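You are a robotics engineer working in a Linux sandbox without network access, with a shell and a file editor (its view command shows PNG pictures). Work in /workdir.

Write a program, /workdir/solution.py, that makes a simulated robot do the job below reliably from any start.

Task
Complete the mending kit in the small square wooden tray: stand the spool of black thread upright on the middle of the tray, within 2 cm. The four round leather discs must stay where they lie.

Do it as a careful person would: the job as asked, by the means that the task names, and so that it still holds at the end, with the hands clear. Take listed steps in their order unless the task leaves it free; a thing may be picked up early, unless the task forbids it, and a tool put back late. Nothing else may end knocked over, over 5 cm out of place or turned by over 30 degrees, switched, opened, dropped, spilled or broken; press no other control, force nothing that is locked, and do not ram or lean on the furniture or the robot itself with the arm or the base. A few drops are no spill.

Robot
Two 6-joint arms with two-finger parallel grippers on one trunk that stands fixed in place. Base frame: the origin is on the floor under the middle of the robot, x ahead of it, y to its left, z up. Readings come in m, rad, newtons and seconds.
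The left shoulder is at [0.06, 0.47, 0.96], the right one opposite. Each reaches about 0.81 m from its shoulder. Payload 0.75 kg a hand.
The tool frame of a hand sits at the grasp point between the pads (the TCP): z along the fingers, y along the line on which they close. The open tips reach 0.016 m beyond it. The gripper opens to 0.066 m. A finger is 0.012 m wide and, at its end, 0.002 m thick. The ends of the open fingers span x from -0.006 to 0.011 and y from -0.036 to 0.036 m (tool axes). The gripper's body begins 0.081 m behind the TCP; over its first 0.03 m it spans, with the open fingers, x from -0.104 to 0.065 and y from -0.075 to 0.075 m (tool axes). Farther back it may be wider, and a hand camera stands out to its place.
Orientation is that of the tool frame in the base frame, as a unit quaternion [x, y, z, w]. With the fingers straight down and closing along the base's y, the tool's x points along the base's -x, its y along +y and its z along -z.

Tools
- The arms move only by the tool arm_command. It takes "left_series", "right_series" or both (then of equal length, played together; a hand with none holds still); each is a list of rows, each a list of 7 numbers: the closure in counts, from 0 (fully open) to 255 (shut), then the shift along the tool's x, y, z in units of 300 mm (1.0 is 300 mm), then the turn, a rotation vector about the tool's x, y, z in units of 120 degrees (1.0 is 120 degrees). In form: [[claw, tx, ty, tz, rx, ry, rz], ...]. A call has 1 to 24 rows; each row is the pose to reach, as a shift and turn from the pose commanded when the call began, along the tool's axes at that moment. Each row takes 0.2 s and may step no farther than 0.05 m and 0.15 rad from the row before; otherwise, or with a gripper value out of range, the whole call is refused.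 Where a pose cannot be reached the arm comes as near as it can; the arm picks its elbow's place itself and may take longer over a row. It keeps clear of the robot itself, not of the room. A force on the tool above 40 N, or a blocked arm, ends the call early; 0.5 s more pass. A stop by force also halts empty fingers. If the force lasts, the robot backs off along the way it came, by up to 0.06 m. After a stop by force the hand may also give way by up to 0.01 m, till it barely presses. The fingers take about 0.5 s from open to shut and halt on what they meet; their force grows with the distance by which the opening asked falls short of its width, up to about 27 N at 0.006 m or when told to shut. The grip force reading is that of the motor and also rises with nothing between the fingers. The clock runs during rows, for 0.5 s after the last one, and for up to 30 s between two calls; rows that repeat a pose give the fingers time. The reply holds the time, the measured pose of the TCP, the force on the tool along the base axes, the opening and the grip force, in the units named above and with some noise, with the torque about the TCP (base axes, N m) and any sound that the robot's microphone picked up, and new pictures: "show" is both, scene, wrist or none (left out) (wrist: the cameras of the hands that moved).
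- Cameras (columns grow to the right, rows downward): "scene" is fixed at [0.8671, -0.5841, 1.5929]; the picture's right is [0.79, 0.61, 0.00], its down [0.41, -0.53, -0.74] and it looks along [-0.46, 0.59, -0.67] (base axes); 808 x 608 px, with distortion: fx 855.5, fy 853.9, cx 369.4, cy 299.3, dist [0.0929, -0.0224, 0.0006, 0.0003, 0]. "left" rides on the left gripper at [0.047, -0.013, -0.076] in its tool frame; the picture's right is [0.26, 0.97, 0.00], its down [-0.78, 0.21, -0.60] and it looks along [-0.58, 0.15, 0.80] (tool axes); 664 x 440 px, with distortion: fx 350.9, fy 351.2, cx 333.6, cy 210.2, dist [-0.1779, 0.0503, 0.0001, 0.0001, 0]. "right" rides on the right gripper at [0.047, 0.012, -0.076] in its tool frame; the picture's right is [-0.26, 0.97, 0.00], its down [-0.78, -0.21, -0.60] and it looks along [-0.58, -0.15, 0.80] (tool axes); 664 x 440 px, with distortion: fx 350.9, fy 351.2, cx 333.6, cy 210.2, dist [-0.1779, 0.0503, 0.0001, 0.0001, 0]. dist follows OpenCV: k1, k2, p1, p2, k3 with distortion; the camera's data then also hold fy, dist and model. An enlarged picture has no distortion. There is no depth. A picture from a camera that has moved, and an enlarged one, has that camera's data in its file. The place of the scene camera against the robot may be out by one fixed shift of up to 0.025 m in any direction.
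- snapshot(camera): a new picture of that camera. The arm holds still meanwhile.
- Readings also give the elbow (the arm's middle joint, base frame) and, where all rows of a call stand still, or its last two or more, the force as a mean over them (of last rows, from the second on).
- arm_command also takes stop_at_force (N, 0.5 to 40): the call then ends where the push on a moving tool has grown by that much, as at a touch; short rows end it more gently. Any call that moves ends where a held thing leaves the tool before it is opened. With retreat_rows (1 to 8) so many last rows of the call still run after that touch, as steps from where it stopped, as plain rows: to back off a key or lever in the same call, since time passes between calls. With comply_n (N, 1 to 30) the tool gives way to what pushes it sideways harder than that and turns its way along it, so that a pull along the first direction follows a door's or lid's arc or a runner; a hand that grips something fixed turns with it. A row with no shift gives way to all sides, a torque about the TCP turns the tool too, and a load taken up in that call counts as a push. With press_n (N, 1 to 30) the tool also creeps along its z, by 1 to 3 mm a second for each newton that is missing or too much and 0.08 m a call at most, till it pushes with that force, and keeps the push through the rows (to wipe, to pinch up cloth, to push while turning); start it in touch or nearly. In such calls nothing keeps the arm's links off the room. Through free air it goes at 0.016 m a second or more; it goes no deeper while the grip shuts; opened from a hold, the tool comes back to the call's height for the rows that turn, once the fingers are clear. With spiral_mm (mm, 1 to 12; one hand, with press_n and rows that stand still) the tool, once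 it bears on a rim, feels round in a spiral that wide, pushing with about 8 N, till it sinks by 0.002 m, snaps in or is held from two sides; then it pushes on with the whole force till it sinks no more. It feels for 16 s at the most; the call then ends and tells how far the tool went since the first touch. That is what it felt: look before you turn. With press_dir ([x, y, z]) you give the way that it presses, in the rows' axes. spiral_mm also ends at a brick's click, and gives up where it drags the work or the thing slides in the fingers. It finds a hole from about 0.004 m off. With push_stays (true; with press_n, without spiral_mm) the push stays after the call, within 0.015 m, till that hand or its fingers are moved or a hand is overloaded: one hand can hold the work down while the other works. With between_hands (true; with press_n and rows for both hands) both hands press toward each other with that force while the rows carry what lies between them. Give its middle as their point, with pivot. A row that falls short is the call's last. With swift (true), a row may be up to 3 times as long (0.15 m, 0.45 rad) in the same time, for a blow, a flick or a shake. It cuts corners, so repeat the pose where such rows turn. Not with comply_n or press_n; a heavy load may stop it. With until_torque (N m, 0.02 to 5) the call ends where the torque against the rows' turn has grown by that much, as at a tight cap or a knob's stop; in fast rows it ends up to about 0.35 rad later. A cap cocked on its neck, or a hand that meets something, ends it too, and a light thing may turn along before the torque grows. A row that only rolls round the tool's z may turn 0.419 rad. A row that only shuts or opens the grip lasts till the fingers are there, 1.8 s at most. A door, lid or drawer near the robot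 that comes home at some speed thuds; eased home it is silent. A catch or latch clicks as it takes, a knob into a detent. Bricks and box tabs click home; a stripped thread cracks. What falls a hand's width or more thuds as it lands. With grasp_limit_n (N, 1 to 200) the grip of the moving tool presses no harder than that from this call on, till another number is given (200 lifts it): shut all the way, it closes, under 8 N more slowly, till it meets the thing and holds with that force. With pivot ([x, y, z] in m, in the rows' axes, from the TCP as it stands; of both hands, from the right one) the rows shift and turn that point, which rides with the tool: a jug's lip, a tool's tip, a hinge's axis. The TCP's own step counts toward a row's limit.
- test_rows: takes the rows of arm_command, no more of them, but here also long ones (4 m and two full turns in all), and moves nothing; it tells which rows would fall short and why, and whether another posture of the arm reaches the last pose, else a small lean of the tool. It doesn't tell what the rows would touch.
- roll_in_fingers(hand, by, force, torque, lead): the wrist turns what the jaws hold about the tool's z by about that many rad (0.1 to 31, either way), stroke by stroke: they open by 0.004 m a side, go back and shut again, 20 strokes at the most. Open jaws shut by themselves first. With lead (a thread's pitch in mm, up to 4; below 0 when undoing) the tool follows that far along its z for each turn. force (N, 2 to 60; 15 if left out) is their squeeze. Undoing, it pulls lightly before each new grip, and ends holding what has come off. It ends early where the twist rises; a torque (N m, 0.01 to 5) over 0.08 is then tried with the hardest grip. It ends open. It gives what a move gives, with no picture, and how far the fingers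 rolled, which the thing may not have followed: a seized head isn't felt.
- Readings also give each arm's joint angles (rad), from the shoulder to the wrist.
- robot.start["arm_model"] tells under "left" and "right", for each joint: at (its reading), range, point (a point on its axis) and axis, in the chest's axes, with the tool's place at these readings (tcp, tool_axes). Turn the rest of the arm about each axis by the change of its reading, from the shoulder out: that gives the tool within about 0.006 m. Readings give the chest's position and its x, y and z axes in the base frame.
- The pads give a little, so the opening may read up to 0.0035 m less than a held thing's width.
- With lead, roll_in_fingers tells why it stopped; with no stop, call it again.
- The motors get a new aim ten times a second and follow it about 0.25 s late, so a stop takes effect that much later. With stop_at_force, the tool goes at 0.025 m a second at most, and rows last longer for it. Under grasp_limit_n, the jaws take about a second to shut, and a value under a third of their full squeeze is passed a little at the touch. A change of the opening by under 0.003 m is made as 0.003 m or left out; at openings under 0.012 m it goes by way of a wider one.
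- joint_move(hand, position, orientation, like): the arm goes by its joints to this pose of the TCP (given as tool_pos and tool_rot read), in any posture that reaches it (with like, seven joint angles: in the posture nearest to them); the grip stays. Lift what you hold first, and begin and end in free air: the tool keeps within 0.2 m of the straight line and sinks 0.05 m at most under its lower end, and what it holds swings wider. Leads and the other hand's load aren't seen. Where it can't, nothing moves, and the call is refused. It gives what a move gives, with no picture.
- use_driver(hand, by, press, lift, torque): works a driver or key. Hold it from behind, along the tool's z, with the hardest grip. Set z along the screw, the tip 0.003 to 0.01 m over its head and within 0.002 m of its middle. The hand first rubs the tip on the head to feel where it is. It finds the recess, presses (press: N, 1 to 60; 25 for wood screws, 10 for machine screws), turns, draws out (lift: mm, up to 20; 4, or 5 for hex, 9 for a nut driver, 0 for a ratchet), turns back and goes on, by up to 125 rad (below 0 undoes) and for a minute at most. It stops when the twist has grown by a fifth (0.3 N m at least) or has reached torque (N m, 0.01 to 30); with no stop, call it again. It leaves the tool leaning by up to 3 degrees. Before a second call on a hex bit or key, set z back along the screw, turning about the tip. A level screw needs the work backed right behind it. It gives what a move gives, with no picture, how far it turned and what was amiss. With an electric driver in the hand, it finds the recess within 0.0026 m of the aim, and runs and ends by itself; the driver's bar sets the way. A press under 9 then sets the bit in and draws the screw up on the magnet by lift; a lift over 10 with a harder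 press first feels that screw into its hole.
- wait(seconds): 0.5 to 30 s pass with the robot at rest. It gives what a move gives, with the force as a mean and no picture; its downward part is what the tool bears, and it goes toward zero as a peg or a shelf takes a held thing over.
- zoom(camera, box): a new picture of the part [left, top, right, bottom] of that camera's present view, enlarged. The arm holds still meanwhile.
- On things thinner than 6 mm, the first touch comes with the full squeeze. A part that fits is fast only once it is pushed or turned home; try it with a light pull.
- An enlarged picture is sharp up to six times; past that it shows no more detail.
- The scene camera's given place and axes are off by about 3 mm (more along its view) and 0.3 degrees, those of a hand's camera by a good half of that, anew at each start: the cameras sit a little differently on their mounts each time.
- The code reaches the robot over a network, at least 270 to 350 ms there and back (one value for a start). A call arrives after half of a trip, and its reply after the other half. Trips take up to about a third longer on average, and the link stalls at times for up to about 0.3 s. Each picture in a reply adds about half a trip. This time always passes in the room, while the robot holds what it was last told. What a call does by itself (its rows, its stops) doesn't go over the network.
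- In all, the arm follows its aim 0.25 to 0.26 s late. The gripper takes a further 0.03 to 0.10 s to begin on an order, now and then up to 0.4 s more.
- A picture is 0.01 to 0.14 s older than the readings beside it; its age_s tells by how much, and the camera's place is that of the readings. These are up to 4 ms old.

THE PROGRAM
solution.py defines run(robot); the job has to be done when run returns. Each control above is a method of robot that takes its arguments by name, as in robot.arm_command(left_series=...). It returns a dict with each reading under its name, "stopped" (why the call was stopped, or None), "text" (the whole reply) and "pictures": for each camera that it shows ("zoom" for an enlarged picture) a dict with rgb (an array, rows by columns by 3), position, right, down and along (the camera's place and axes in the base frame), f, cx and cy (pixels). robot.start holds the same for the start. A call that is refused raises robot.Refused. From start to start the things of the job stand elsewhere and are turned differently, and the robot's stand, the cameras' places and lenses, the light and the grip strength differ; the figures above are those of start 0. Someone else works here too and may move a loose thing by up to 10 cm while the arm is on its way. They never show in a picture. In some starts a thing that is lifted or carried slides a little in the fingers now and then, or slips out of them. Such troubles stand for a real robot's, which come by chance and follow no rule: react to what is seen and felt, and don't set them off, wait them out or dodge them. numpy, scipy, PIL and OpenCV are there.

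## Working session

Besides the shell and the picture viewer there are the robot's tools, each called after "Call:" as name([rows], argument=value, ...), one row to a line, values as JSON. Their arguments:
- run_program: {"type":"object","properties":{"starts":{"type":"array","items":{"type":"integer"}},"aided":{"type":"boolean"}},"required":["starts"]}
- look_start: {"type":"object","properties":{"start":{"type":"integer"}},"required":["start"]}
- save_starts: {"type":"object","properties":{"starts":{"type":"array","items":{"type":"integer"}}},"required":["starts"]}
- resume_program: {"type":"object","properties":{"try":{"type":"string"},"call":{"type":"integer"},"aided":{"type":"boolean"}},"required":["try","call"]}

Start 0 reads:
clock: 0.0
left_tool_pos: [0.3157, 0.1611, 1.0699]
left_tool_rot: [0.0, 1.0, 0.005, -0.004]
left_force: [-1.1, 0.8, 0.2]
left_moment: [-0.02, -0.08, -0.03]
left_grip_width: 0.066
left_grasp_force: 0.1
left_joint angles: [0.88, 0.152, 0.0, 1.346, 0.0, 1.658, 0.88]
left_elbow: [0.1259, 0.3901, 1.248]
right_tool_pos: [0.3219, -0.7232, 1.0543]
right_tool_rot: [0.0, 1.0, 0.012, -0.013]
right_force: [-0.1, -0.4, 0.4]
right_moment: [-0.04, 0.01, -0.02]
right_grip_width: 0.066
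right_grasp_force: 0.0
right_joint angles: [-0.768, 0.04, 0.0, 1.541, 0.0, 1.597, -0.768]
right_elbow: [0.1111, -0.5201, 1.2569]
chest position: [0.0001, 0.0001, 0.96]
chest axes: [[1.0, 0.0, 0.0], [0.0, 1.0, 0.0], [0.0, 0.0, 1.0]]
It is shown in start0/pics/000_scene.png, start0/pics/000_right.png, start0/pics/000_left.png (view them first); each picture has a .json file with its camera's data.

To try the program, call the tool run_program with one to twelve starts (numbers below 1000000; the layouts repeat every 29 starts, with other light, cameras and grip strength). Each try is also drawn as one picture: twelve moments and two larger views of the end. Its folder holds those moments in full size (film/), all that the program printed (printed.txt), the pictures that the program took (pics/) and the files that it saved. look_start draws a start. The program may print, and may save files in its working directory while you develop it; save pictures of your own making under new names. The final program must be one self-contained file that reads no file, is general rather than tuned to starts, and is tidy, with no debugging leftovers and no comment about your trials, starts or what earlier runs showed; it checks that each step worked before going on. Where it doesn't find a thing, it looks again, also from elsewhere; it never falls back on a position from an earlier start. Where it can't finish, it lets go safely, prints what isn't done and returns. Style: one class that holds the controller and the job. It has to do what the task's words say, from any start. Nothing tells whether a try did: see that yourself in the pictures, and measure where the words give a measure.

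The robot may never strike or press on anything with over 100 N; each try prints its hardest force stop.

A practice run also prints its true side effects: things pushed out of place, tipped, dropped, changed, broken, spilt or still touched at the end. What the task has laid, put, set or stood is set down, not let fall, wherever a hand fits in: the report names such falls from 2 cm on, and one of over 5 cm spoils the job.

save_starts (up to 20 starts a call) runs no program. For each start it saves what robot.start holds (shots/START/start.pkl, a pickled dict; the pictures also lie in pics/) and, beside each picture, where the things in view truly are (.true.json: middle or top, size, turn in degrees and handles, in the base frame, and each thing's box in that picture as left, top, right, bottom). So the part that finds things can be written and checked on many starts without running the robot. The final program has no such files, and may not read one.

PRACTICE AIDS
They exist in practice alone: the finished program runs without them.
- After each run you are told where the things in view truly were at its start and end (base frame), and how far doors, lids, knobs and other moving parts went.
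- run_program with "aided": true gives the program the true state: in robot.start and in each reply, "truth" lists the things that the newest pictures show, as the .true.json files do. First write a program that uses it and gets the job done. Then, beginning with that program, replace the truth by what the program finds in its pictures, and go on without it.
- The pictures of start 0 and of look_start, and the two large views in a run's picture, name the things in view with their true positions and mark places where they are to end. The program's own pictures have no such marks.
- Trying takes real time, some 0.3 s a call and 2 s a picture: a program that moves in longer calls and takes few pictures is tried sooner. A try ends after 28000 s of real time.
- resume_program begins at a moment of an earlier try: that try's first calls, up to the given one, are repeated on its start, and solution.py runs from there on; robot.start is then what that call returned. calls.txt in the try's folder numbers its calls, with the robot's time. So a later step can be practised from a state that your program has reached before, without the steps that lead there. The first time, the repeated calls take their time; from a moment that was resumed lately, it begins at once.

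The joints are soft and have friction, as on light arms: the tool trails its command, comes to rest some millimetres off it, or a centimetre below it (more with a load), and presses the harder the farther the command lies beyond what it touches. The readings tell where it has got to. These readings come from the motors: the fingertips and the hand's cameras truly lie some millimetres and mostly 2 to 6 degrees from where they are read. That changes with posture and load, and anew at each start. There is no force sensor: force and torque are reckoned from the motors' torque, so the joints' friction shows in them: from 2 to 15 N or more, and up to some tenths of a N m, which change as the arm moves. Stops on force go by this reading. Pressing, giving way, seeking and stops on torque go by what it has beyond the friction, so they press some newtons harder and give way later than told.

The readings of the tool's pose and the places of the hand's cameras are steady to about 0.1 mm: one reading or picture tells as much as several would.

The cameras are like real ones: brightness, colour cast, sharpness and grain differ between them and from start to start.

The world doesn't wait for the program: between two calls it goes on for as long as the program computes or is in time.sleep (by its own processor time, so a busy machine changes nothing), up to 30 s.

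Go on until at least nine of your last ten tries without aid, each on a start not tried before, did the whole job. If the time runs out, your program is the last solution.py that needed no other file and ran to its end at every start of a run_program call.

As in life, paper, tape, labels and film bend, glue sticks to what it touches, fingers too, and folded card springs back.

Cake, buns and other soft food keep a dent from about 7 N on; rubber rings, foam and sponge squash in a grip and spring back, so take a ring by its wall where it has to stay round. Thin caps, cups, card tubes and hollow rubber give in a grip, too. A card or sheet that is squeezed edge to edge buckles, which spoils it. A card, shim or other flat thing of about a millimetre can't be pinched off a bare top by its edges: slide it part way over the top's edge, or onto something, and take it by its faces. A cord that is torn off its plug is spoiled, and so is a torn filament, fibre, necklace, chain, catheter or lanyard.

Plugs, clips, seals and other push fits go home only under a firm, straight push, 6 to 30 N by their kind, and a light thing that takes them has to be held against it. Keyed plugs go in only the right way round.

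```bash
cd /workdir; ls -laR . | head -50; for f in start0/pics/*.json; do echo $f; cat $f; echo; done; nproc; python3 -V; python3 -c "import cv2, scipy, numpy; print(cv2.__version__, scipy.__version__, numpy.__version__)"
```

```text
.:
total 16
drwxr-xr-x  4 agent agent 4096 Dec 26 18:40 .
drwxr-xr-x 22 root  root  4096 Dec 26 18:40 ..
drwxr-xr-x  2 agent agent 4096 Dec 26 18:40 pics
drwxr-xr-x  3 agent agent 4096 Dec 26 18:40 start0

./pics:
total 8
drwxr-xr-x 2 agent agent 4096 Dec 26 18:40 .
drwxr-xr-x 4 agent agent 4096 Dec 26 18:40 ..

./start0:
total 12
drwxr-xr-x 3 agent agent 4096 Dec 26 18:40 .
drwxr-xr-x 4 agent agent 4096 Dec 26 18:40 ..
drwxr-xr-x 2 agent agent 4096 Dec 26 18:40 pics

./start0/pics:
total 1560
drwxr-xr-x 2 agent agent   4096 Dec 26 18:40 .
drwxr-xr-x 3 agent agent   4096 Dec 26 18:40 ..
-rw-r--r-- 1 agent agent    276 Jan  1  1970 000_left.json
-rw-r--r-- 1 agent agent 451784 Jan  1  1970 000_left.png
-rw-r--r-- 1 agent agent    276 Jan  1  1970 000_right.json
-rw-r--r-- 1 agent agent 363738 Jan  1  1970 000_right.png
-rw-r--r-- 1 agent agent    276 Jan  1  1970 000_scene.json
-rw-r--r-- 1 agent agent 754861 Jan  1  1970 000_scene.png
start0/pics/000_left.json
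{"position": [0.2687, 0.1475, 1.1452], "right": [-0.2555, 0.9668, 0.0112], "down": [0.7806, 0.1995, 0.5924], "along": [0.5704, 0.1601, -0.8056], "f": 350.9, "cx": 333.6, "cy": 210.2, "fy": 351.2, "dist": [-0.1779, 0.0503, 0.0001, 0.0001, 0], "model": "radial", "age_s": 0.074}
start0/pics/000_right.json
{"position": [0.2771, -0.7118, 1.1315], "right": [0.2568, 0.9663, 0.0165], "down": [0.7914, -0.22, 0.5703], "along": [0.5547, -0.1333, -0.8213], "f": 350.9, "cx": 333.6, "cy": 210.2, "fy": 351.2, "dist": [-0.1779, 0.0503, 0.0001, 0.0001, 0], "model": "radial", "age_s": 0.087}
start0/pics/000_scene.json
{"position": [0.8671, -0.5841, 1.5929], "right": [0.7897, 0.6134, 0.0], "down": [0.4095, -0.5271, -0.7446], "along": [-0.4568, 0.5881, -0.6675], "f": 855.5, "cx": 369.4, "cy": 299.3, "fy": 853.9, "dist": [0.0929, -0.0224, 0.0006, 0.0003, 0], "model": "radial", "age_s": 0.097}
2
Python 3.13.15
4.12.0 1.16.1 2.3.5
```

View /workdir/start0/pics/000_scene.png

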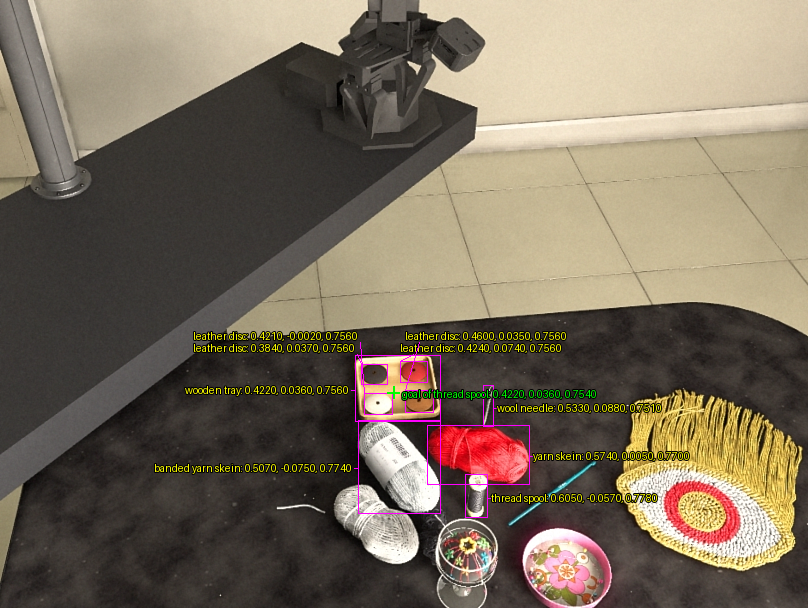

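View /workdir/start0/pics/000_right.png

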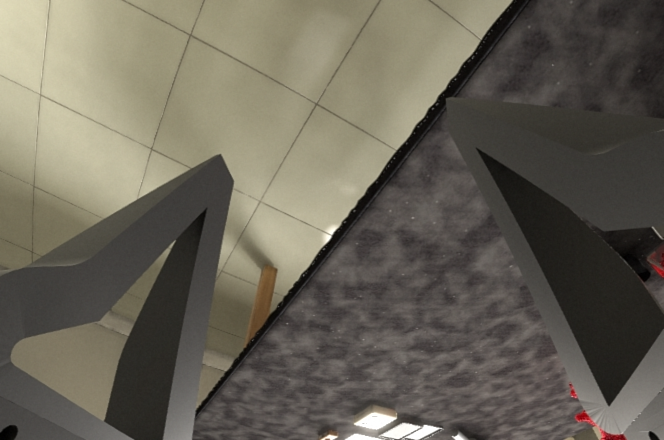

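View /workdir/start0/pics/000_left.png

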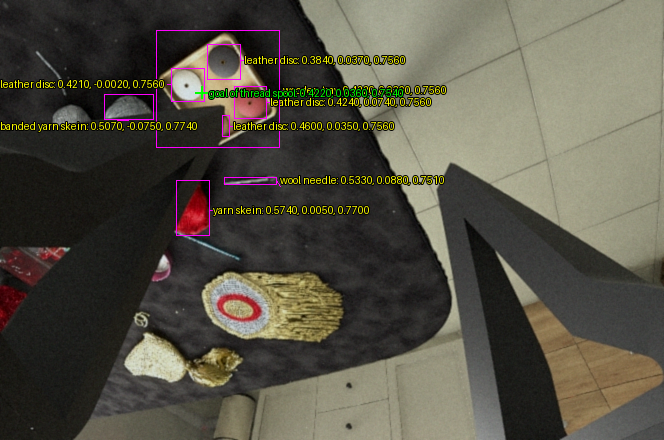

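Call:
save_starts(starts=[0,1,2,3,4,5,6,7,8,9,10,11,12,13,14,15,16,17,18,19])

```text
shots/0: start.pkl, pics/000_scene.true.json, pics/000_right.true.json, pics/000_left.true.json
shots/1: start.pkl, pics/000_scene.true.json, pics/000_right.true.json, pics/000_left.true.json
shots/2: start.pkl, pics/000_scene.true.json, pics/000_right.true.json, pics/000_left.true.json
shots/3: start.pkl, pics/000_scene.true.json, pics/000_right.true.json, pics/000_left.true.json
shots/4: start.pkl, pics/000_scene.true.json, pics/000_right.true.json, pics/000_left.true.json
shots/5: start.pkl, pics/000_scene.true.json, pics/000_right.true.json, pics/000_left.true.json
shots/6: start.pkl, pics/000_scene.true.json, pics/000_right.true.json, pics/000_left.true.json
shots/7: start.pkl, pics/000_scene.true.json, pics/000_right.true.json, pics/000_left.true.json
shots/8: start.pkl, pics/000_scene.true.json, pics/000_right.true.json, pics/000_left.true.json
shots/9: start.pkl, pics/000_scene.true.json, pics/000_right.true.json, pics/000_left.true.json
shots/10: start.pkl, pics/000_scene.true.json, pics/000_right.true.json, pics/000_left.true.json
shots/11: start.pkl, pics/000_scene.true.json, pics/000_right.true.json, pics/000_left.true.json
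shots/12: start.pkl, pics/000_scene.true.json, pics/000_right.true.json, pics/000_left.true.json
shots/13: start.pkl, pics/000_scene.true.json, pics/000_right.true.json, pics/000_left.true.json
shots/14: start.pkl, pics/000_scene.true.json, pics/000_right.true.json, pics/000_left.true.json
shots/15: start.pkl, pics/000_scene.true.json, pics/000_right.true.json, pics/000_left.true.json
shots/16: start.pkl, pics/000_scene.true.json, pics/000_right.true.json, pics/000_left.true.json
shots/17: start.pkl, pics/000_scene.true.json, pics/000_right.true.json, pics/000_left.true.json
shots/18: start.pkl, pics/000_scene.true.json, pics/000_right.true.json, pics/000_left.true.json
shots/19: start.pkl, pics/000_scene.true.json, pics/000_right.true.json, pics/000_left.true.json
```

```bash
cd /workdir; ls -R shots/1; cat shots/0/pics/000_scene.true.json; echo; python3 -c "
import pickle,pprint
d=pickle.load(open('shots/0/start.pkl','rb'))
for k,v in d.items():
    if k=='pictures':
        for c,p in v.items(): print(c,{a:(b.shape if a=='rgb' else b) for a,b in p.items()})
    else: print(k, repr(v))
"
```

```text
shots/1:
pics
start.pkl

shots/1/pics:
000_left.json
000_left.png
000_left.true.json
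000_right.json
000_right.png
000_right.true.json
000_scene.json
000_scene.png
000_scene.true.json
{"time_s": 0.0, "things": [{"name": "thread spool", "centre": [0.605, -0.057, 0.778], "size": [0.02, 0.02, 0.056], "yaw": 150.0, "tilt": 0, "foot_top_z": [0.75, 0.806], "box": [465, 474, 487, 517]}, {"name": "wooden tray", "top": [0.422, 0.036, 0.754], "size": [0.092, 0.092], "yaw": -137.0}, {"name": "leather disc", "centre": [0.424, 0.074, 0.756], "size": [0.036, 0.036, 0.004], "yaw": -137.0, "tilt": 0, "foot_top_z": [0.754, 0.758], "box": [400, 361, 427, 382]}, {"name": "leather disc", "centre": [0.384, 0.037, 0.756], "size": [0.036, 0.036, 0.004], "yaw": -137.0, "tilt": 0, "foot_top_z": [0.754, 0.758], "box": [361, 364, 387, 384]}, {"name": "wooden tray", "centre": [0.422, 0.036, 0.756], "size": [0.105, 0.105, 0.012], "yaw": -137.0, "tilt": 0, "foot_top_z": [0.75, 0.762], "box": [355, 355, 440, 421]}, {"name": "leather disc", "centre": [0.46, 0.035, 0.756], "size": [0.036, 0.036, 0.004], "yaw": -137.0, "tilt": 0, "foot_top_z": [0.754, 0.758], "box": [405, 390, 433, 412]}, {"name": "leather disc", "centre": [0.421, -0.002, 0.756], "size": [0.036, 0.036, 0.004], "yaw": -137.0, "tilt": 0, "foot_top_z": [0.754, 0.758], "box": [364, 393, 392, 414]}, {"name": "wool needle", "centre": [0.533, 0.088, 0.751], "size": [0.072, 0.005, 0.003], "yaw": 113.0, "tilt": 0, "foot_top_z": [0.75, 0.753], "box": [483, 385, 493, 426]}, {"name": "banded yarn skein", "centre": [0.507, -0.075, 0.774], "corners": [[0.567, -0.077, 0.772], [0.455, -0.044, 0.777], [0.448, -0.074, 0.775], [0.564, -0.107, 0.773]], "top_z": 0.801, "box": [358, 420, 440, 513]}, {"name": "yarn skein", "centre": [0.574, 0.005, 0.77], "corners": [[0.612, 0.038, 0.776], [0.513, -0.002, 0.764], [0.524, -0.03, 0.764], [0.624, -0.007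, 0.775]], "top_z": 0.795, "box": [427, 425, 529, 484]}]}
stopped None
text 'clock: 0.0\nleft_tool_pos: [0.3157, 0.1611, 1.0699]\nleft_tool_rot: [0.0, 1.0, 0.005, -0.004]\nleft_force: [-1.1, 0.8, 0.2]\nleft_moment: [-0.02, -0.08, -0.03]\nleft_grip_width: 0.066\nleft_grasp_force: 0.1\nleft_joint angles: [0.88, 0.152, 0.0, 1.346, 0.0, 1.658, 0.88]\nleft_elbow: [0.1259, 0.3901, 1.248]\nright_tool_pos: [0.3219, -0.7232, 1.0543]\nright_tool_rot: [0.0, 1.0, 0.012, -0.013]\nright_force: [-0.1, -0.4, 0.4]\nright_moment: [-0.04, 0.01, -0.02]\nright_grip_width: 0.066\nright_grasp_force: 0.0\nright_joint angles: [-0.768, 0.04, 0.0, 1.541, 0.0, 1.597, -0.768]\nright_elbow: [0.1111, -0.5201, 1.2569]\nchest position: [0.0001, 0.0001, 0.96]\nchest axes: [[1.0, 0.0, 0.0], [0.0, 1.0, 0.0], [0.0, 0.0, 1.0]]'
clock 0.0
left_tool_pos [0.3157, 0.1611, 1.0699]
left_tool_rot [0.0, 1.0, 0.005, -0.004]
left_force [-1.1, 0.8, 0.2]
left_moment [-0.02, -0.08, -0.03]
left_grip_width 0.066
left_grasp_force 0.1
left_joint angles [0.88, 0.152, 0.0, 1.346, 0.0, 1.658, 0.88]
left_elbow [0.1259, 0.3901, 1.248]
right_tool_pos [0.3219, -0.7232, 1.0543]
right_tool_rot [0.0, 1.0, 0.012, -0.013]
right_force [-0.1, -0.4, 0.4]
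right_moment [-0.04, 0.01, -0.02]
right_grip_width 0.066
right_grasp_force 0.0
right_joint angles [-0.768, 0.04, 0.0, 1.541, 0.0, 1.597, -0.768]
right_elbow [0.1111, -0.5201, 1.2569]
chest position [0.0001, 0.0001, 0.96]
chest axes [[1.0, 0.0, 0.0], [0.0, 1.0, 0.0], [0.0, 0.0, 1.0]]
scene {'position': array([ 0.8671, -0.5841,  1.5929]), 'right': array([0.7897, 0.6134, 0.    ]), 'down': array([ 0.4095, -0.5271, -0.7446]), 'along': array([-0.4568,  0.5881, -0.6675]), 'f': 855.5, 'cx': 369.4, 'cy': 299.3, 'fy': 853.9, 'dist': array([ 0.0929, -0.0224,  0.0006,  0.0003,  0.    ]), 'model': 'radial', 'age_s': 0.097, 'rgb': (608, 808, 3)}
right {'position': array([ 0.2771, -0.7118,  1.1315]), 'right': array([0.2568, 0.9663, 0.0165]), 'down': array([ 0.7914, -0.22  ,  0.5703]), 'along': array([ 0.5547, -0.1333, -0.8213]), 'f': 350.9, 'cx': 333.6, 'cy': 210.2, 'fy': 351.2, 'dist': array([-1.779e-01,  5.030e-02,  1.000e-04,  1.000e-04,  0.000e+00]), 'model': 'radial', 'age_s': 0.087, 'rgb': (440, 664, 3)}
left {'position': array([0.2687, 0.1475, 1.1452]), 'right': array([-0.2555,  0.9668,  0.0112]), 'down': array([0.7806, 0.1995, 0.5924]), 'along': array([ 0.5704,  0.1601, -0.8056]), 'f': 350.9, 'cx': 333.6, 'cy': 210.2, 'fy': 351.2, 'dist': array([-1.779e-01,  5.030e-02,  1.000e-04,  1.000e-04,  0.000e+00]), 'model': 'radial', 'age_s': 0.074, 'rgb': (440, 664, 3)}
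arm_model {'left': {'at': [0.87982, 0.15184, 0.0, 1.34547, -0.0007, 1.65719, 0.87895], 'range': [[-3.05433, 3.05433], [-1.81514, 1.22173], [0.0, 0.0], [0.03491, 3.10669], [-3.05433, 3.05433], [-1.8326, 2.19911], [-3.05433, 3.05433]], 'point': [[0.06, 0.47, -0.048], [0.06, 0.47, 0.0], [0.06, 0.47, 0.0], [0.1264, 0.3896, 0.2875], [0.2535, 0.2359, 0.3022], [0.3171, 0.1591, 0.3096], [0.3163, 0.1602, 0.2048]], 'axis': [[0.0, 0.0, -1.0], [0.7707, 0.6372, 0.0], [0.0, 0.0, 0.0], [0.7707, 0.6372, 0.0], [-0.6355, 0.7686, -0.0734], [0.7706, 0.6373, 0.0006], [0.0078, -0.0104, 0.9999]], 'slides': [False, False, False, False, False, False, False], 'tcp': [0.3156, 0.1612, 0.1098], 'tool_axes': [[-1.0, 0.0001, 0.007], [0.0002, 0.9999, 0.0104], [-0.007, 0.0104, -0.9999]]}, 'right': {'at': [-0.7676, 0.04014, 0.0, 1.54182, -0.00087, 1.59628, -0.76794], 'range': [[-3.05433, 3.05433], [-1.81514, 1.22173], [0.0, 0.0], [0.03491, 3.10669], [-3.05433, 3.05433], [-1.8326, 2.19911], [-3.05433, 3.05433]], 'point': [[0.06, -0.47, -0.0481], [0.06, -0.47, 0.0], [0.06, -0.47, 0.0], [0.1115, -0.5197, 0.2974], [0.2554, -0.6585, 0.2951], [0.3273, -0.728, 0.294], [0.3245, -0.7254, 0.1894]], 'axis': [[0.0, 0.0, 1.0], [0.6944, 0.7196, 0.0], [0.0, 0.0, 0.0], [0.6944, 0.7196, 0.0], [0.7196, -0.6943, -0.0111], [0.6944, 0.7196, -0.0008], [-0.027, 0.0249, -0.9993]], 'slides': [False, False, False, False, False, False, False], 'tcp': [0.322, -0.723, 0.0944], 'tool_axes': [[-0.9997, 0.0002, 0.0262], [0.0008, 0.9997, 0.0249], [-0.0262, 0.0249, -0.9993]]}}
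```

Call:
save_starts(starts=[20,21,22,23,24,25,26,27,28,29,30,31,32,33,34,35,36,37,38,39])

```text
shots/20: start.pkl, pics/000_scene.true.json, pics/000_right.true.json, pics/000_left.true.json
shots/21: start.pkl, pics/000_scene.true.json, pics/000_right.true.json, pics/000_left.true.json
shots/22: start.pkl, pics/000_scene.true.json, pics/000_right.true.json, pics/000_left.true.json
shots/23: start.pkl, pics/000_scene.true.json, pics/000_right.true.json, pics/000_left.true.json
shots/24: start.pkl, pics/000_scene.true.json, pics/000_right.true.json, pics/000_left.true.json
shots/25: start.pkl, pics/000_scene.true.json, pics/000_right.true.json, pics/000_left.true.json
shots/26: start.pkl, pics/000_scene.true.json, pics/000_right.true.json, pics/000_left.true.json
shots/27: start.pkl, pics/000_scene.true.json, pics/000_right.true.json, pics/000_left.true.json
shots/28: start.pkl, pics/000_scene.true.json, pics/000_right.true.json, pics/000_left.true.json
shots/29: start.pkl, pics/000_scene.true.json, pics/000_right.true.json, pics/000_left.true.json
shots/30: start.pkl, pics/000_scene.true.json, pics/000_right.true.json, pics/000_left.true.json
shots/31: start.pkl, pics/000_scene.true.json, pics/000_right.true.json, pics/000_left.true.json
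shots/32: start.pkl, pics/000_scene.true.json, pics/000_right.true.json, pics/000_left.true.json
shots/33: start.pkl, pics/000_scene.true.json, pics/000_right.true.json, pics/000_left.true.json
shots/34: start.pkl, pics/000_scene.true.json, pics/000_right.true.json, pics/000_left.true.json
shots/35: start.pkl, pics/000_scene.true.json, pics/000_right.true.json, pics/000_left.true.json
shots/36: start.pkl, pics/000_scene.true.json, pics/000_right.true.json, pics/000_left.true.json
shots/37: start.pkl, pics/000_scene.true.json, pics/000_right.true.json, pics/000_left.true.json
shots/38: start.pkl, pics/000_scene.true.json, pics/000_right.true.json, pics/000_left.true.json
shots/39: start.pkl, pics/000_scene.true.json, pics/000_right.true.json, pics/000_left.true.json
```

```bash
cd /workdir; mkdir -p dev; cat > dev/common.py <<'E'
import pickle, json, numpy as np, cv2, os
def load(s):
    d=pickle.load(open(f'/workdir/shots/{s}/start.pkl','rb'))
    t={c:json.load(open(f'/workdir/shots/{s}/pics/000_{c}.true.json'))['things'] for c in ['scene','left','right']}
    return d,t
def starts():
    return sorted(int(x) for x in os.listdir('/workdir/shots'))
def montage(ims,cols,path):
    h=max(i.shape[0] for i in ims); w=max(i.shape[1] for i in ims)
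    rows=(len(ims)+cols-1)//cols
    M=np.zeros((rows*h,cols*w,3),np.uint8)
    for k,i in enumerate(ims):
        M[k//cols*h:k//cols*h+i.shape[0],k%cols*w:k%cols*w+i.shape[1]]=i
    cv2.imwrite(path,M[...,::-1])
E
cd dev; python3 -c "
from common import *
for s in starts():
    d,t=load(s)
    T=t['scene']+t['left']+t['right']
    sp=[x for x in T if x['name']=='thread spool']
    tr=[x for x in T if x['name']=='wooden tray' and 'centre' in x]
    p=d['pictures']['scene']
    print(s, sp and (sp[0]['centre'],sp[0]['size'],sp[0]['tilt'],sp[0].get('box')), tr and (tr[0]['centre'],tr[0]['size'][0],tr[0]['yaw']), p['position'],p['f'],p['rgb'].shape[:2], d['left_tool_pos'],d['right_tool_pos'],d['chest position'][2])
print(set(x['name'] for s in starts() for c in load(s)[1].values() for x in c))
"
```

```text
0 ([0.605, -0.057, 0.778], [0.02, 0.02, 0.056], 0, [465, 474, 487, 517]) ([0.422, 0.036, 0.756], 0.105, -137.0) [ 0.8671 -0.5841  1.5929] 855.5 (608, 808) [0.3157, 0.1611, 1.0699] [0.3219, -0.7232, 1.0543] 0.96
1 ([0.646, 0.152, 0.778], [0.02, 0.02, 0.056], 0, [513, 279, 536, 314]) ([0.67, -0.166, 0.756], 0.105, -68.0) [ 0.7802 -0.396   1.5177] 658.1 (608, 808) [0.3353, 0.1157, 1.0537] [0.3712, -0.193, 1.0308] 0.9599
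2 ([0.634, 0.082, 0.778], [0.02, 0.02, 0.056], 0, [258, 459, 279, 503]) ([0.456, -0.067, 0.756], 0.105, 123.0) [0.9074 0.6854 1.5878] 855.5 (608, 808) [0.3788, 0.178, 0.9783] [0.334, -0.1168, 1.0025] 0.9599
3 ([0.658, 0.146, 0.778], [0.02, 0.02, 0.056], 0, [125, 412, 148, 453]) ([0.647, -0.145, 0.756], 0.105, -3.0) [0.8484 0.9021 1.4505] 718.4 (608, 808) [0.3253, 0.7164, 0.9771] [0.3921, -0.1436, 0.9552] 0.9599
4 ([0.68, -0.114, 0.778], [0.02, 0.02, 0.056], 0, [149, 533, 184, 583]) ([0.466, -0.094, 0.756], 0.105, 42.0) [0.7864 0.2241 1.4915] 855.5 (608, 808) [0.2783, 0.0825, 1.0597] [0.3541, -0.2233, 1.0696] 0.9601
5 ([0.67, -0.134, 0.778], [0.02, 0.02, 0.056], 0, [293, 547, 316, 588]) ([0.48, 0.073, 0.756], 0.105, -79.0) [0.9689 0.0709 1.5627] 775.3 (608, 808) [0.2707, 0.104, 1.0769] [0.3122, -0.7305, 1.0044] 0.9599
6 ([0.64, 0.153, 0.778], [0.02, 0.02, 0.056], 0, [330, 441, 346, 470]) ([0.662, -0.149, 0.756], 0.105, 9.0) [1.0097 0.1151 1.7302] 746.0 (608, 808) [0.3259, 0.719, 1.0503] [0.3234, -0.1431, 1.0211] 0.96
7 ([0.577, 0.112, 0.778], [0.02, 0.02, 0.056], 0, [569, 372, 598, 428]) ([0.419, -0.016, 0.756], 0.105, 159.0) [ 0.3231 -0.5218  1.3421] 855.5 (608, 808) [0.3908, 0.2413, 1.0489] [0.3428, -0.0859, 1.0062] 0.9601
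8 ([0.64, -0.112, 0.778], [0.02, 0.02, 0.056], 0, [370, 535, 393, 579]) ([0.42, -0.014, 0.756], 0.105, 81.0) [ 0.8932 -0.1729  1.4475] 735.3 (608, 808) [0.3463, 0.0737, 1.0336] [0.368, -0.1997, 0.996] 0.9602
9 ([0.576, -0.216, 0.778], [0.02, 0.02, 0.056], 0, [137, 454, 173, 510]) ([0.469, 0.069, 0.756], 0.105, -88.0) [0.9116 0.1274 1.4055] 855.5 (608, 808) [0.3313, 0.1256, 1.0521] [0.349, -0.2305, 1.0459] 0.96
10 ([0.677, -0.114, 0.778], [0.02, 0.02, 0.056], 0, [408, 545, 433, 585]) ([0.483, -0.032, 0.756], 0.105, 51.0) [ 0.8644 -0.2303  1.4887] 746.9 (608, 808) [0.3482, 0.0642, 0.9777] [0.3197, -0.1526, 1.0589] 0.9601
11 ([0.643, -0.117, 0.778], [0.02, 0.02, 0.056], 0, [516, 394, 536, 434]) ([0.478, 0.041, 0.756], 0.105, -133.0) [ 0.1884 -0.8203  1.623 ] 855.5 (608, 808) [0.3439, 0.085, 1.0138] [0.3092, -0.7345, 1.0191] 0.9599
12 ([0.672, -0.14, 0.778], [0.02, 0.02, 0.056], 0, [473, 534, 501, 576]) [] [ 0.8044 -0.39    1.475 ] 709.1 (608, 808) [0.2782, 0.0817, 1.0603] [0.4285, -0.2922, 1.0082] 0.96
13 ([0.645, 0.148, 0.778], [0.02, 0.02, 0.056], 0, [304, 534, 332, 585]) ([0.638, -0.089, 0.756], 0.105, -126.0) [0.8169 0.3817 1.4668] 855.5 (608, 808) [0.3126, 0.1662, 1.0761] [0.3403, -0.0979, 0.9986] 0.9598
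14 ([0.653, -0.123, 0.778], [0.02, 0.02, 0.056], 0, [113, 446, 147, 512]) ([0.432, -0.023, 0.756], 0.105, -70.0) [0.7364 0.4854 1.2701] 855.5 (608, 808) [0.3308, 0.1267, 1.0336] [0.3586, -0.2149, 1.0117] 0.9601
15 ([0.675, -0.12, 0.778], [0.02, 0.02, 0.056], 0, [555, 491, 582, 523]) ([0.467, 0.079, 0.756], 0.105, 146.0) [ 0.97   -0.4328  1.6416] 707.7 (608, 808) [0.3415, 0.0945, 1.026] [0.3165, -0.7255, 0.9849] 0.96
16 ([0.641, -0.092, 0.778], [0.02, 0.02, 0.056], 0, [395, 541, 421, 594]) ([0.441, 0.002, 0.756], 0.105, 31.0) [ 0.9152 -0.2271  1.4029] 770.7 (608, 808) [0.3263, 0.1385, 1.0389] [0.3205, -0.1506, 1.0227] 0.96
17 ([0.614, 0.129, 0.778], [0.02, 0.02, 0.056], 0, [269, 480, 290, 522]) ([0.411, 0.005, 0.756], 0.105, -55.0) [1.0263 0.5816 1.6098] 855.5 (608, 808) [0.4129, 0.2692, 1.0311] [0.3393, -0.1015, 1.0429] 0.9598
18 ([0.658, 0.146, 0.778], [0.02, 0.02, 0.056], 0, [519, 297, 538, 333]) [] [ 0.9894 -0.8026  1.5404] 855.5 (608, 808) [0.3782, 0.1785, 1.0032] [0.2723, -0.0991, 1.067] 0.9601
19 ([0.675, -0.136, 0.778], [0.02, 0.02, 0.056], 0, [487, 541, 521, 602]) ([0.496, 0.032, 0.756], 0.105, -106.0) [ 0.8344 -0.4597  1.3652] 820.3 (608, 808) [0.3248, 0.1413, 0.9924] [0.3756, -0.1835, 1.0193] 0.9599
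20 ([0.629, -0.107, 0.778], [0.02, 0.02, 0.056], 0, [172, 536, 209, 604]) ([0.494, 0.02, 0.756], 0.105, 127.0) [0.9638 0.1589 1.3174] 855.5 (608, 808) [0.3333, 0.1193, 0.9951] [0.3171, -0.1579, 1.0423] 0.96
21 ([0.68, -0.144, 0.778], [0.02, 0.02, 0.056], 0, [142, 494, 180, 563]) ([0.509, -0.016, 0.756], 0.105, 131.0) [0.9932 0.2198 1.3025] 855.5 (608, 808) [0.3341, 0.1171, 1.0166] [0.3781, -0.1783, 0.989] 0.9602
22 ([0.58, -0.217, 0.778], [0.02, 0.02, 0.056], 0, [370, 542, 393, 584]) ([0.478, 0.038, 0.756], 0.105, 168.0) [ 0.7483 -0.3892  1.4747] 750.9 (608, 808) [0.3358, 0.1097, 0.9905] [0.4353, -0.3347, 1.0233] 0.96
23 ([0.674, -0.215, 0.778], [0.02, 0.02, 0.056], 0, [176, 508, 210, 574]) ([0.484, -0.008, 0.756], 0.105, 115.0) [1.0487 0.0583 1.3323] 855.5 (608, 808) [0.3522, 0.0408, 1.0304] [0.363, -0.2073, 1.0068] 0.96
24 ([0.658, 0.146, 0.778], [0.02, 0.02, 0.056], 0, [310, 526, 336, 576]) ([0.684, -0.15, 0.756], 0.105, 74.0) [0.8093 0.4097 1.4772] 855.5 (608, 808) [0.3216, 0.148, 1.0671] [0.334, -0.1173, 0.9938] 0.9598
25 ([0.653, -0.195, 0.778], [0.02, 0.02, 0.056], 0, [463, 558, 498, 628]) ([0.469, 0.026, 0.756], 0.105, 51.0) [ 0.9155 -0.5061  1.2736] 843.2 (608, 808) [0.3466, 0.0725, 0.9841] [0.3469, -0.2339, 1.0209] 0.96
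26 ([0.676, -0.127, 0.778], [0.02, 0.02, 0.056], 0, [203, 534, 239, 598]) ([0.476, -0.043, 0.756], 0.105, -127.0) [1.0036 0.0795 1.3546] 855.5 (608, 808) [0.3366, 0.1102, 1.0406] [0.3762, -0.183, 1.0014] 0.9599
27 ([0.671, -0.112, 0.778], [0.02, 0.02, 0.056], 0, [271, 550, 296, 599]) ([0.475, 0.092, 0.756], 0.105, 40.0) [0.9884 0.1517 1.5052] 825.8 (608, 808) [0.3293, 0.1303, 1.0527] [0.3213, -0.7208, 0.985] 0.96
28 ([0.675, -0.116, 0.778], [0.02, 0.02, 0.056], 0, [391, 548, 414, 587]) ([0.452, -0.091, 0.756], 0.105, 142.0) [ 0.8773 -0.2082  1.4858] 734.9 (608, 808) [0.3386, 0.1021, 0.98] [0.3028, -0.1839, 1.0868] 0.9601
29 ([0.605, -0.057, 0.778], [0.02, 0.02, 0.056], 0, [505, 546, 541, 612]) ([0.422, 0.036, 0.756], 0.105, -137.0) [ 0.8153 -0.3879  1.3531] 855.5 (608, 808) [0.3262, 0.1394, 1.0478] [0.3642, -0.2049, 0.9862] 0.96
30 ([0.646, 0.152, 0.778], [0.02, 0.02, 0.056], 0, [169, 516, 203, 583]) ([0.67, -0.166, 0.756], 0.105, -68.0) [0.6241 0.6281 1.3177] 855.5 (608, 808) [0.3163, 0.1598, 1.0721] [0.3342, -0.1168, 1.0323] 0.96
31 ([0.634, 0.082, 0.778], [0.02, 0.02, 0.056], 0, [573, 359, 606, 409]) ([0.456, -0.067, 0.756], 0.105, 123.0) [ 0.57   -0.4435  1.4468] 855.5 (608, 808) [0.3756, 0.1847, 1.0091] [0.3359, -0.1123, 1.0279] 0.96
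32 ([0.658, 0.146, 0.778], [0.02, 0.02, 0.056], 0, [212, 549, 244, 602]) ([0.647, -0.145, 0.756], 0.105, -3.0) [0.6846 0.5127 1.433 ] 810.7 (608, 808) [0.3133, 0.1657, 1.0616] [0.3251, -0.1403, 1.0533] 0.96
33 ([0.68, -0.115, 0.778], [0.02, 0.02, 0.056], 0, [510, 539, 546, 606]) ([0.466, -0.094, 0.756], 0.105, 42.0) [ 0.9854 -0.3447  1.3284] 813.7 (608, 808) [0.3489, 0.0593, 1.0018] [0.4496, -0.3165, 1.0] 0.96
34 ([0.67, -0.134, 0.778], [0.02, 0.02, 0.056], 0, [272, 541, 298, 579]) ([0.48, 0.073, 0.756], 0.105, -79.0) [ 0.8892 -0.104   1.5091] 736.7 (608, 808) [0.3845, 0.1638, 0.9795] [0.384, -0.1648, 0.9823] 0.96
35 ([0.64, 0.153, 0.778], [0.02, 0.02, 0.056], 0, [438, 362, 453, 398]) ([0.662, -0.149, 0.756], 0.105, 9.0) [ 1.3538 -0.3916  1.6874] 855.5 (608, 808) [0.3234, 0.7166, 0.9423] [0.3767, -0.1806, 0.9903] 0.96
36 ([0.577, 0.112, 0.778], [0.02, 0.02, 0.056], 0, [549, 456, 583, 510]) ([0.419, -0.016, 0.756], 0.105, 159.0) [ 0.7194 -0.2932  1.4369] 855.5 (608, 808) [0.3546, 0.2228, 1.0531] [0.2783, -0.0812, 1.0808] 0.9599
37 ([0.64, -0.112, 0.778], [0.02, 0.02, 0.056], 0, [154, 468, 187, 518]) ([0.42, -0.014, 0.756], 0.105, 81.0) [0.6908 0.308  1.4836] 855.5 (608, 808) [0.3322, 0.1222, 0.9971] [0.3687, -0.199, 1.0381] 0.96
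38 ([0.576, -0.216, 0.778], [0.02, 0.02, 0.056], 0, [137, 461, 173, 513]) ([0.469, 0.069, 0.756], 0.105, -88.0) [0.8593 0.1166 1.4449] 855.5 (608, 808) [0.3462, 0.0747, 1.0351] [0.3757, -0.2553, 1.0377] 0.96
39 ([0.677, -0.114, 0.778], [0.02, 0.02, 0.056], 0, [99, 455, 133, 512]) ([0.483, -0.032, 0.756], 0.105, 51.0) [0.7155 0.4514 1.368 ] 855.5 (608, 808) [0.2713, 0.1032, 1.0655] [0.3613, -0.2117, 1.0214] 0.9601
{'wooden tray', 'yarn end', 'sewing needle', 'thread spool', 'stem glass', 'crochet spike', 'fringe trim', 'pincushion', 'crochet hood', 'clear box', 'pin dish', 'yarn tangle', 'thread end', 'part-used yarn skein', 'count key', 'yarn skein', 'masked display head', 'fringed eye patch', 'crochet hook', 'banded yarn skein', 'satin band', 'clear lid', 'steel pin', 'leather disc', 'wool needle'}
```

```bash
cd /workdir/dev; python3 -c "
from common import *
for k in range(0,40,6):
    ims=[]
    for s in range(k,min(k+6,40)):
        d,t=load(s); im=d['pictures']['scene']['rgb'].copy()
        cv2.putText(im,str(s),(10,30),0,1,(255,255,0),2); ims.append(im)
    montage(ims,3,f'/workdir/dev/m{k}.png')
"
```

```text
(no output)
```

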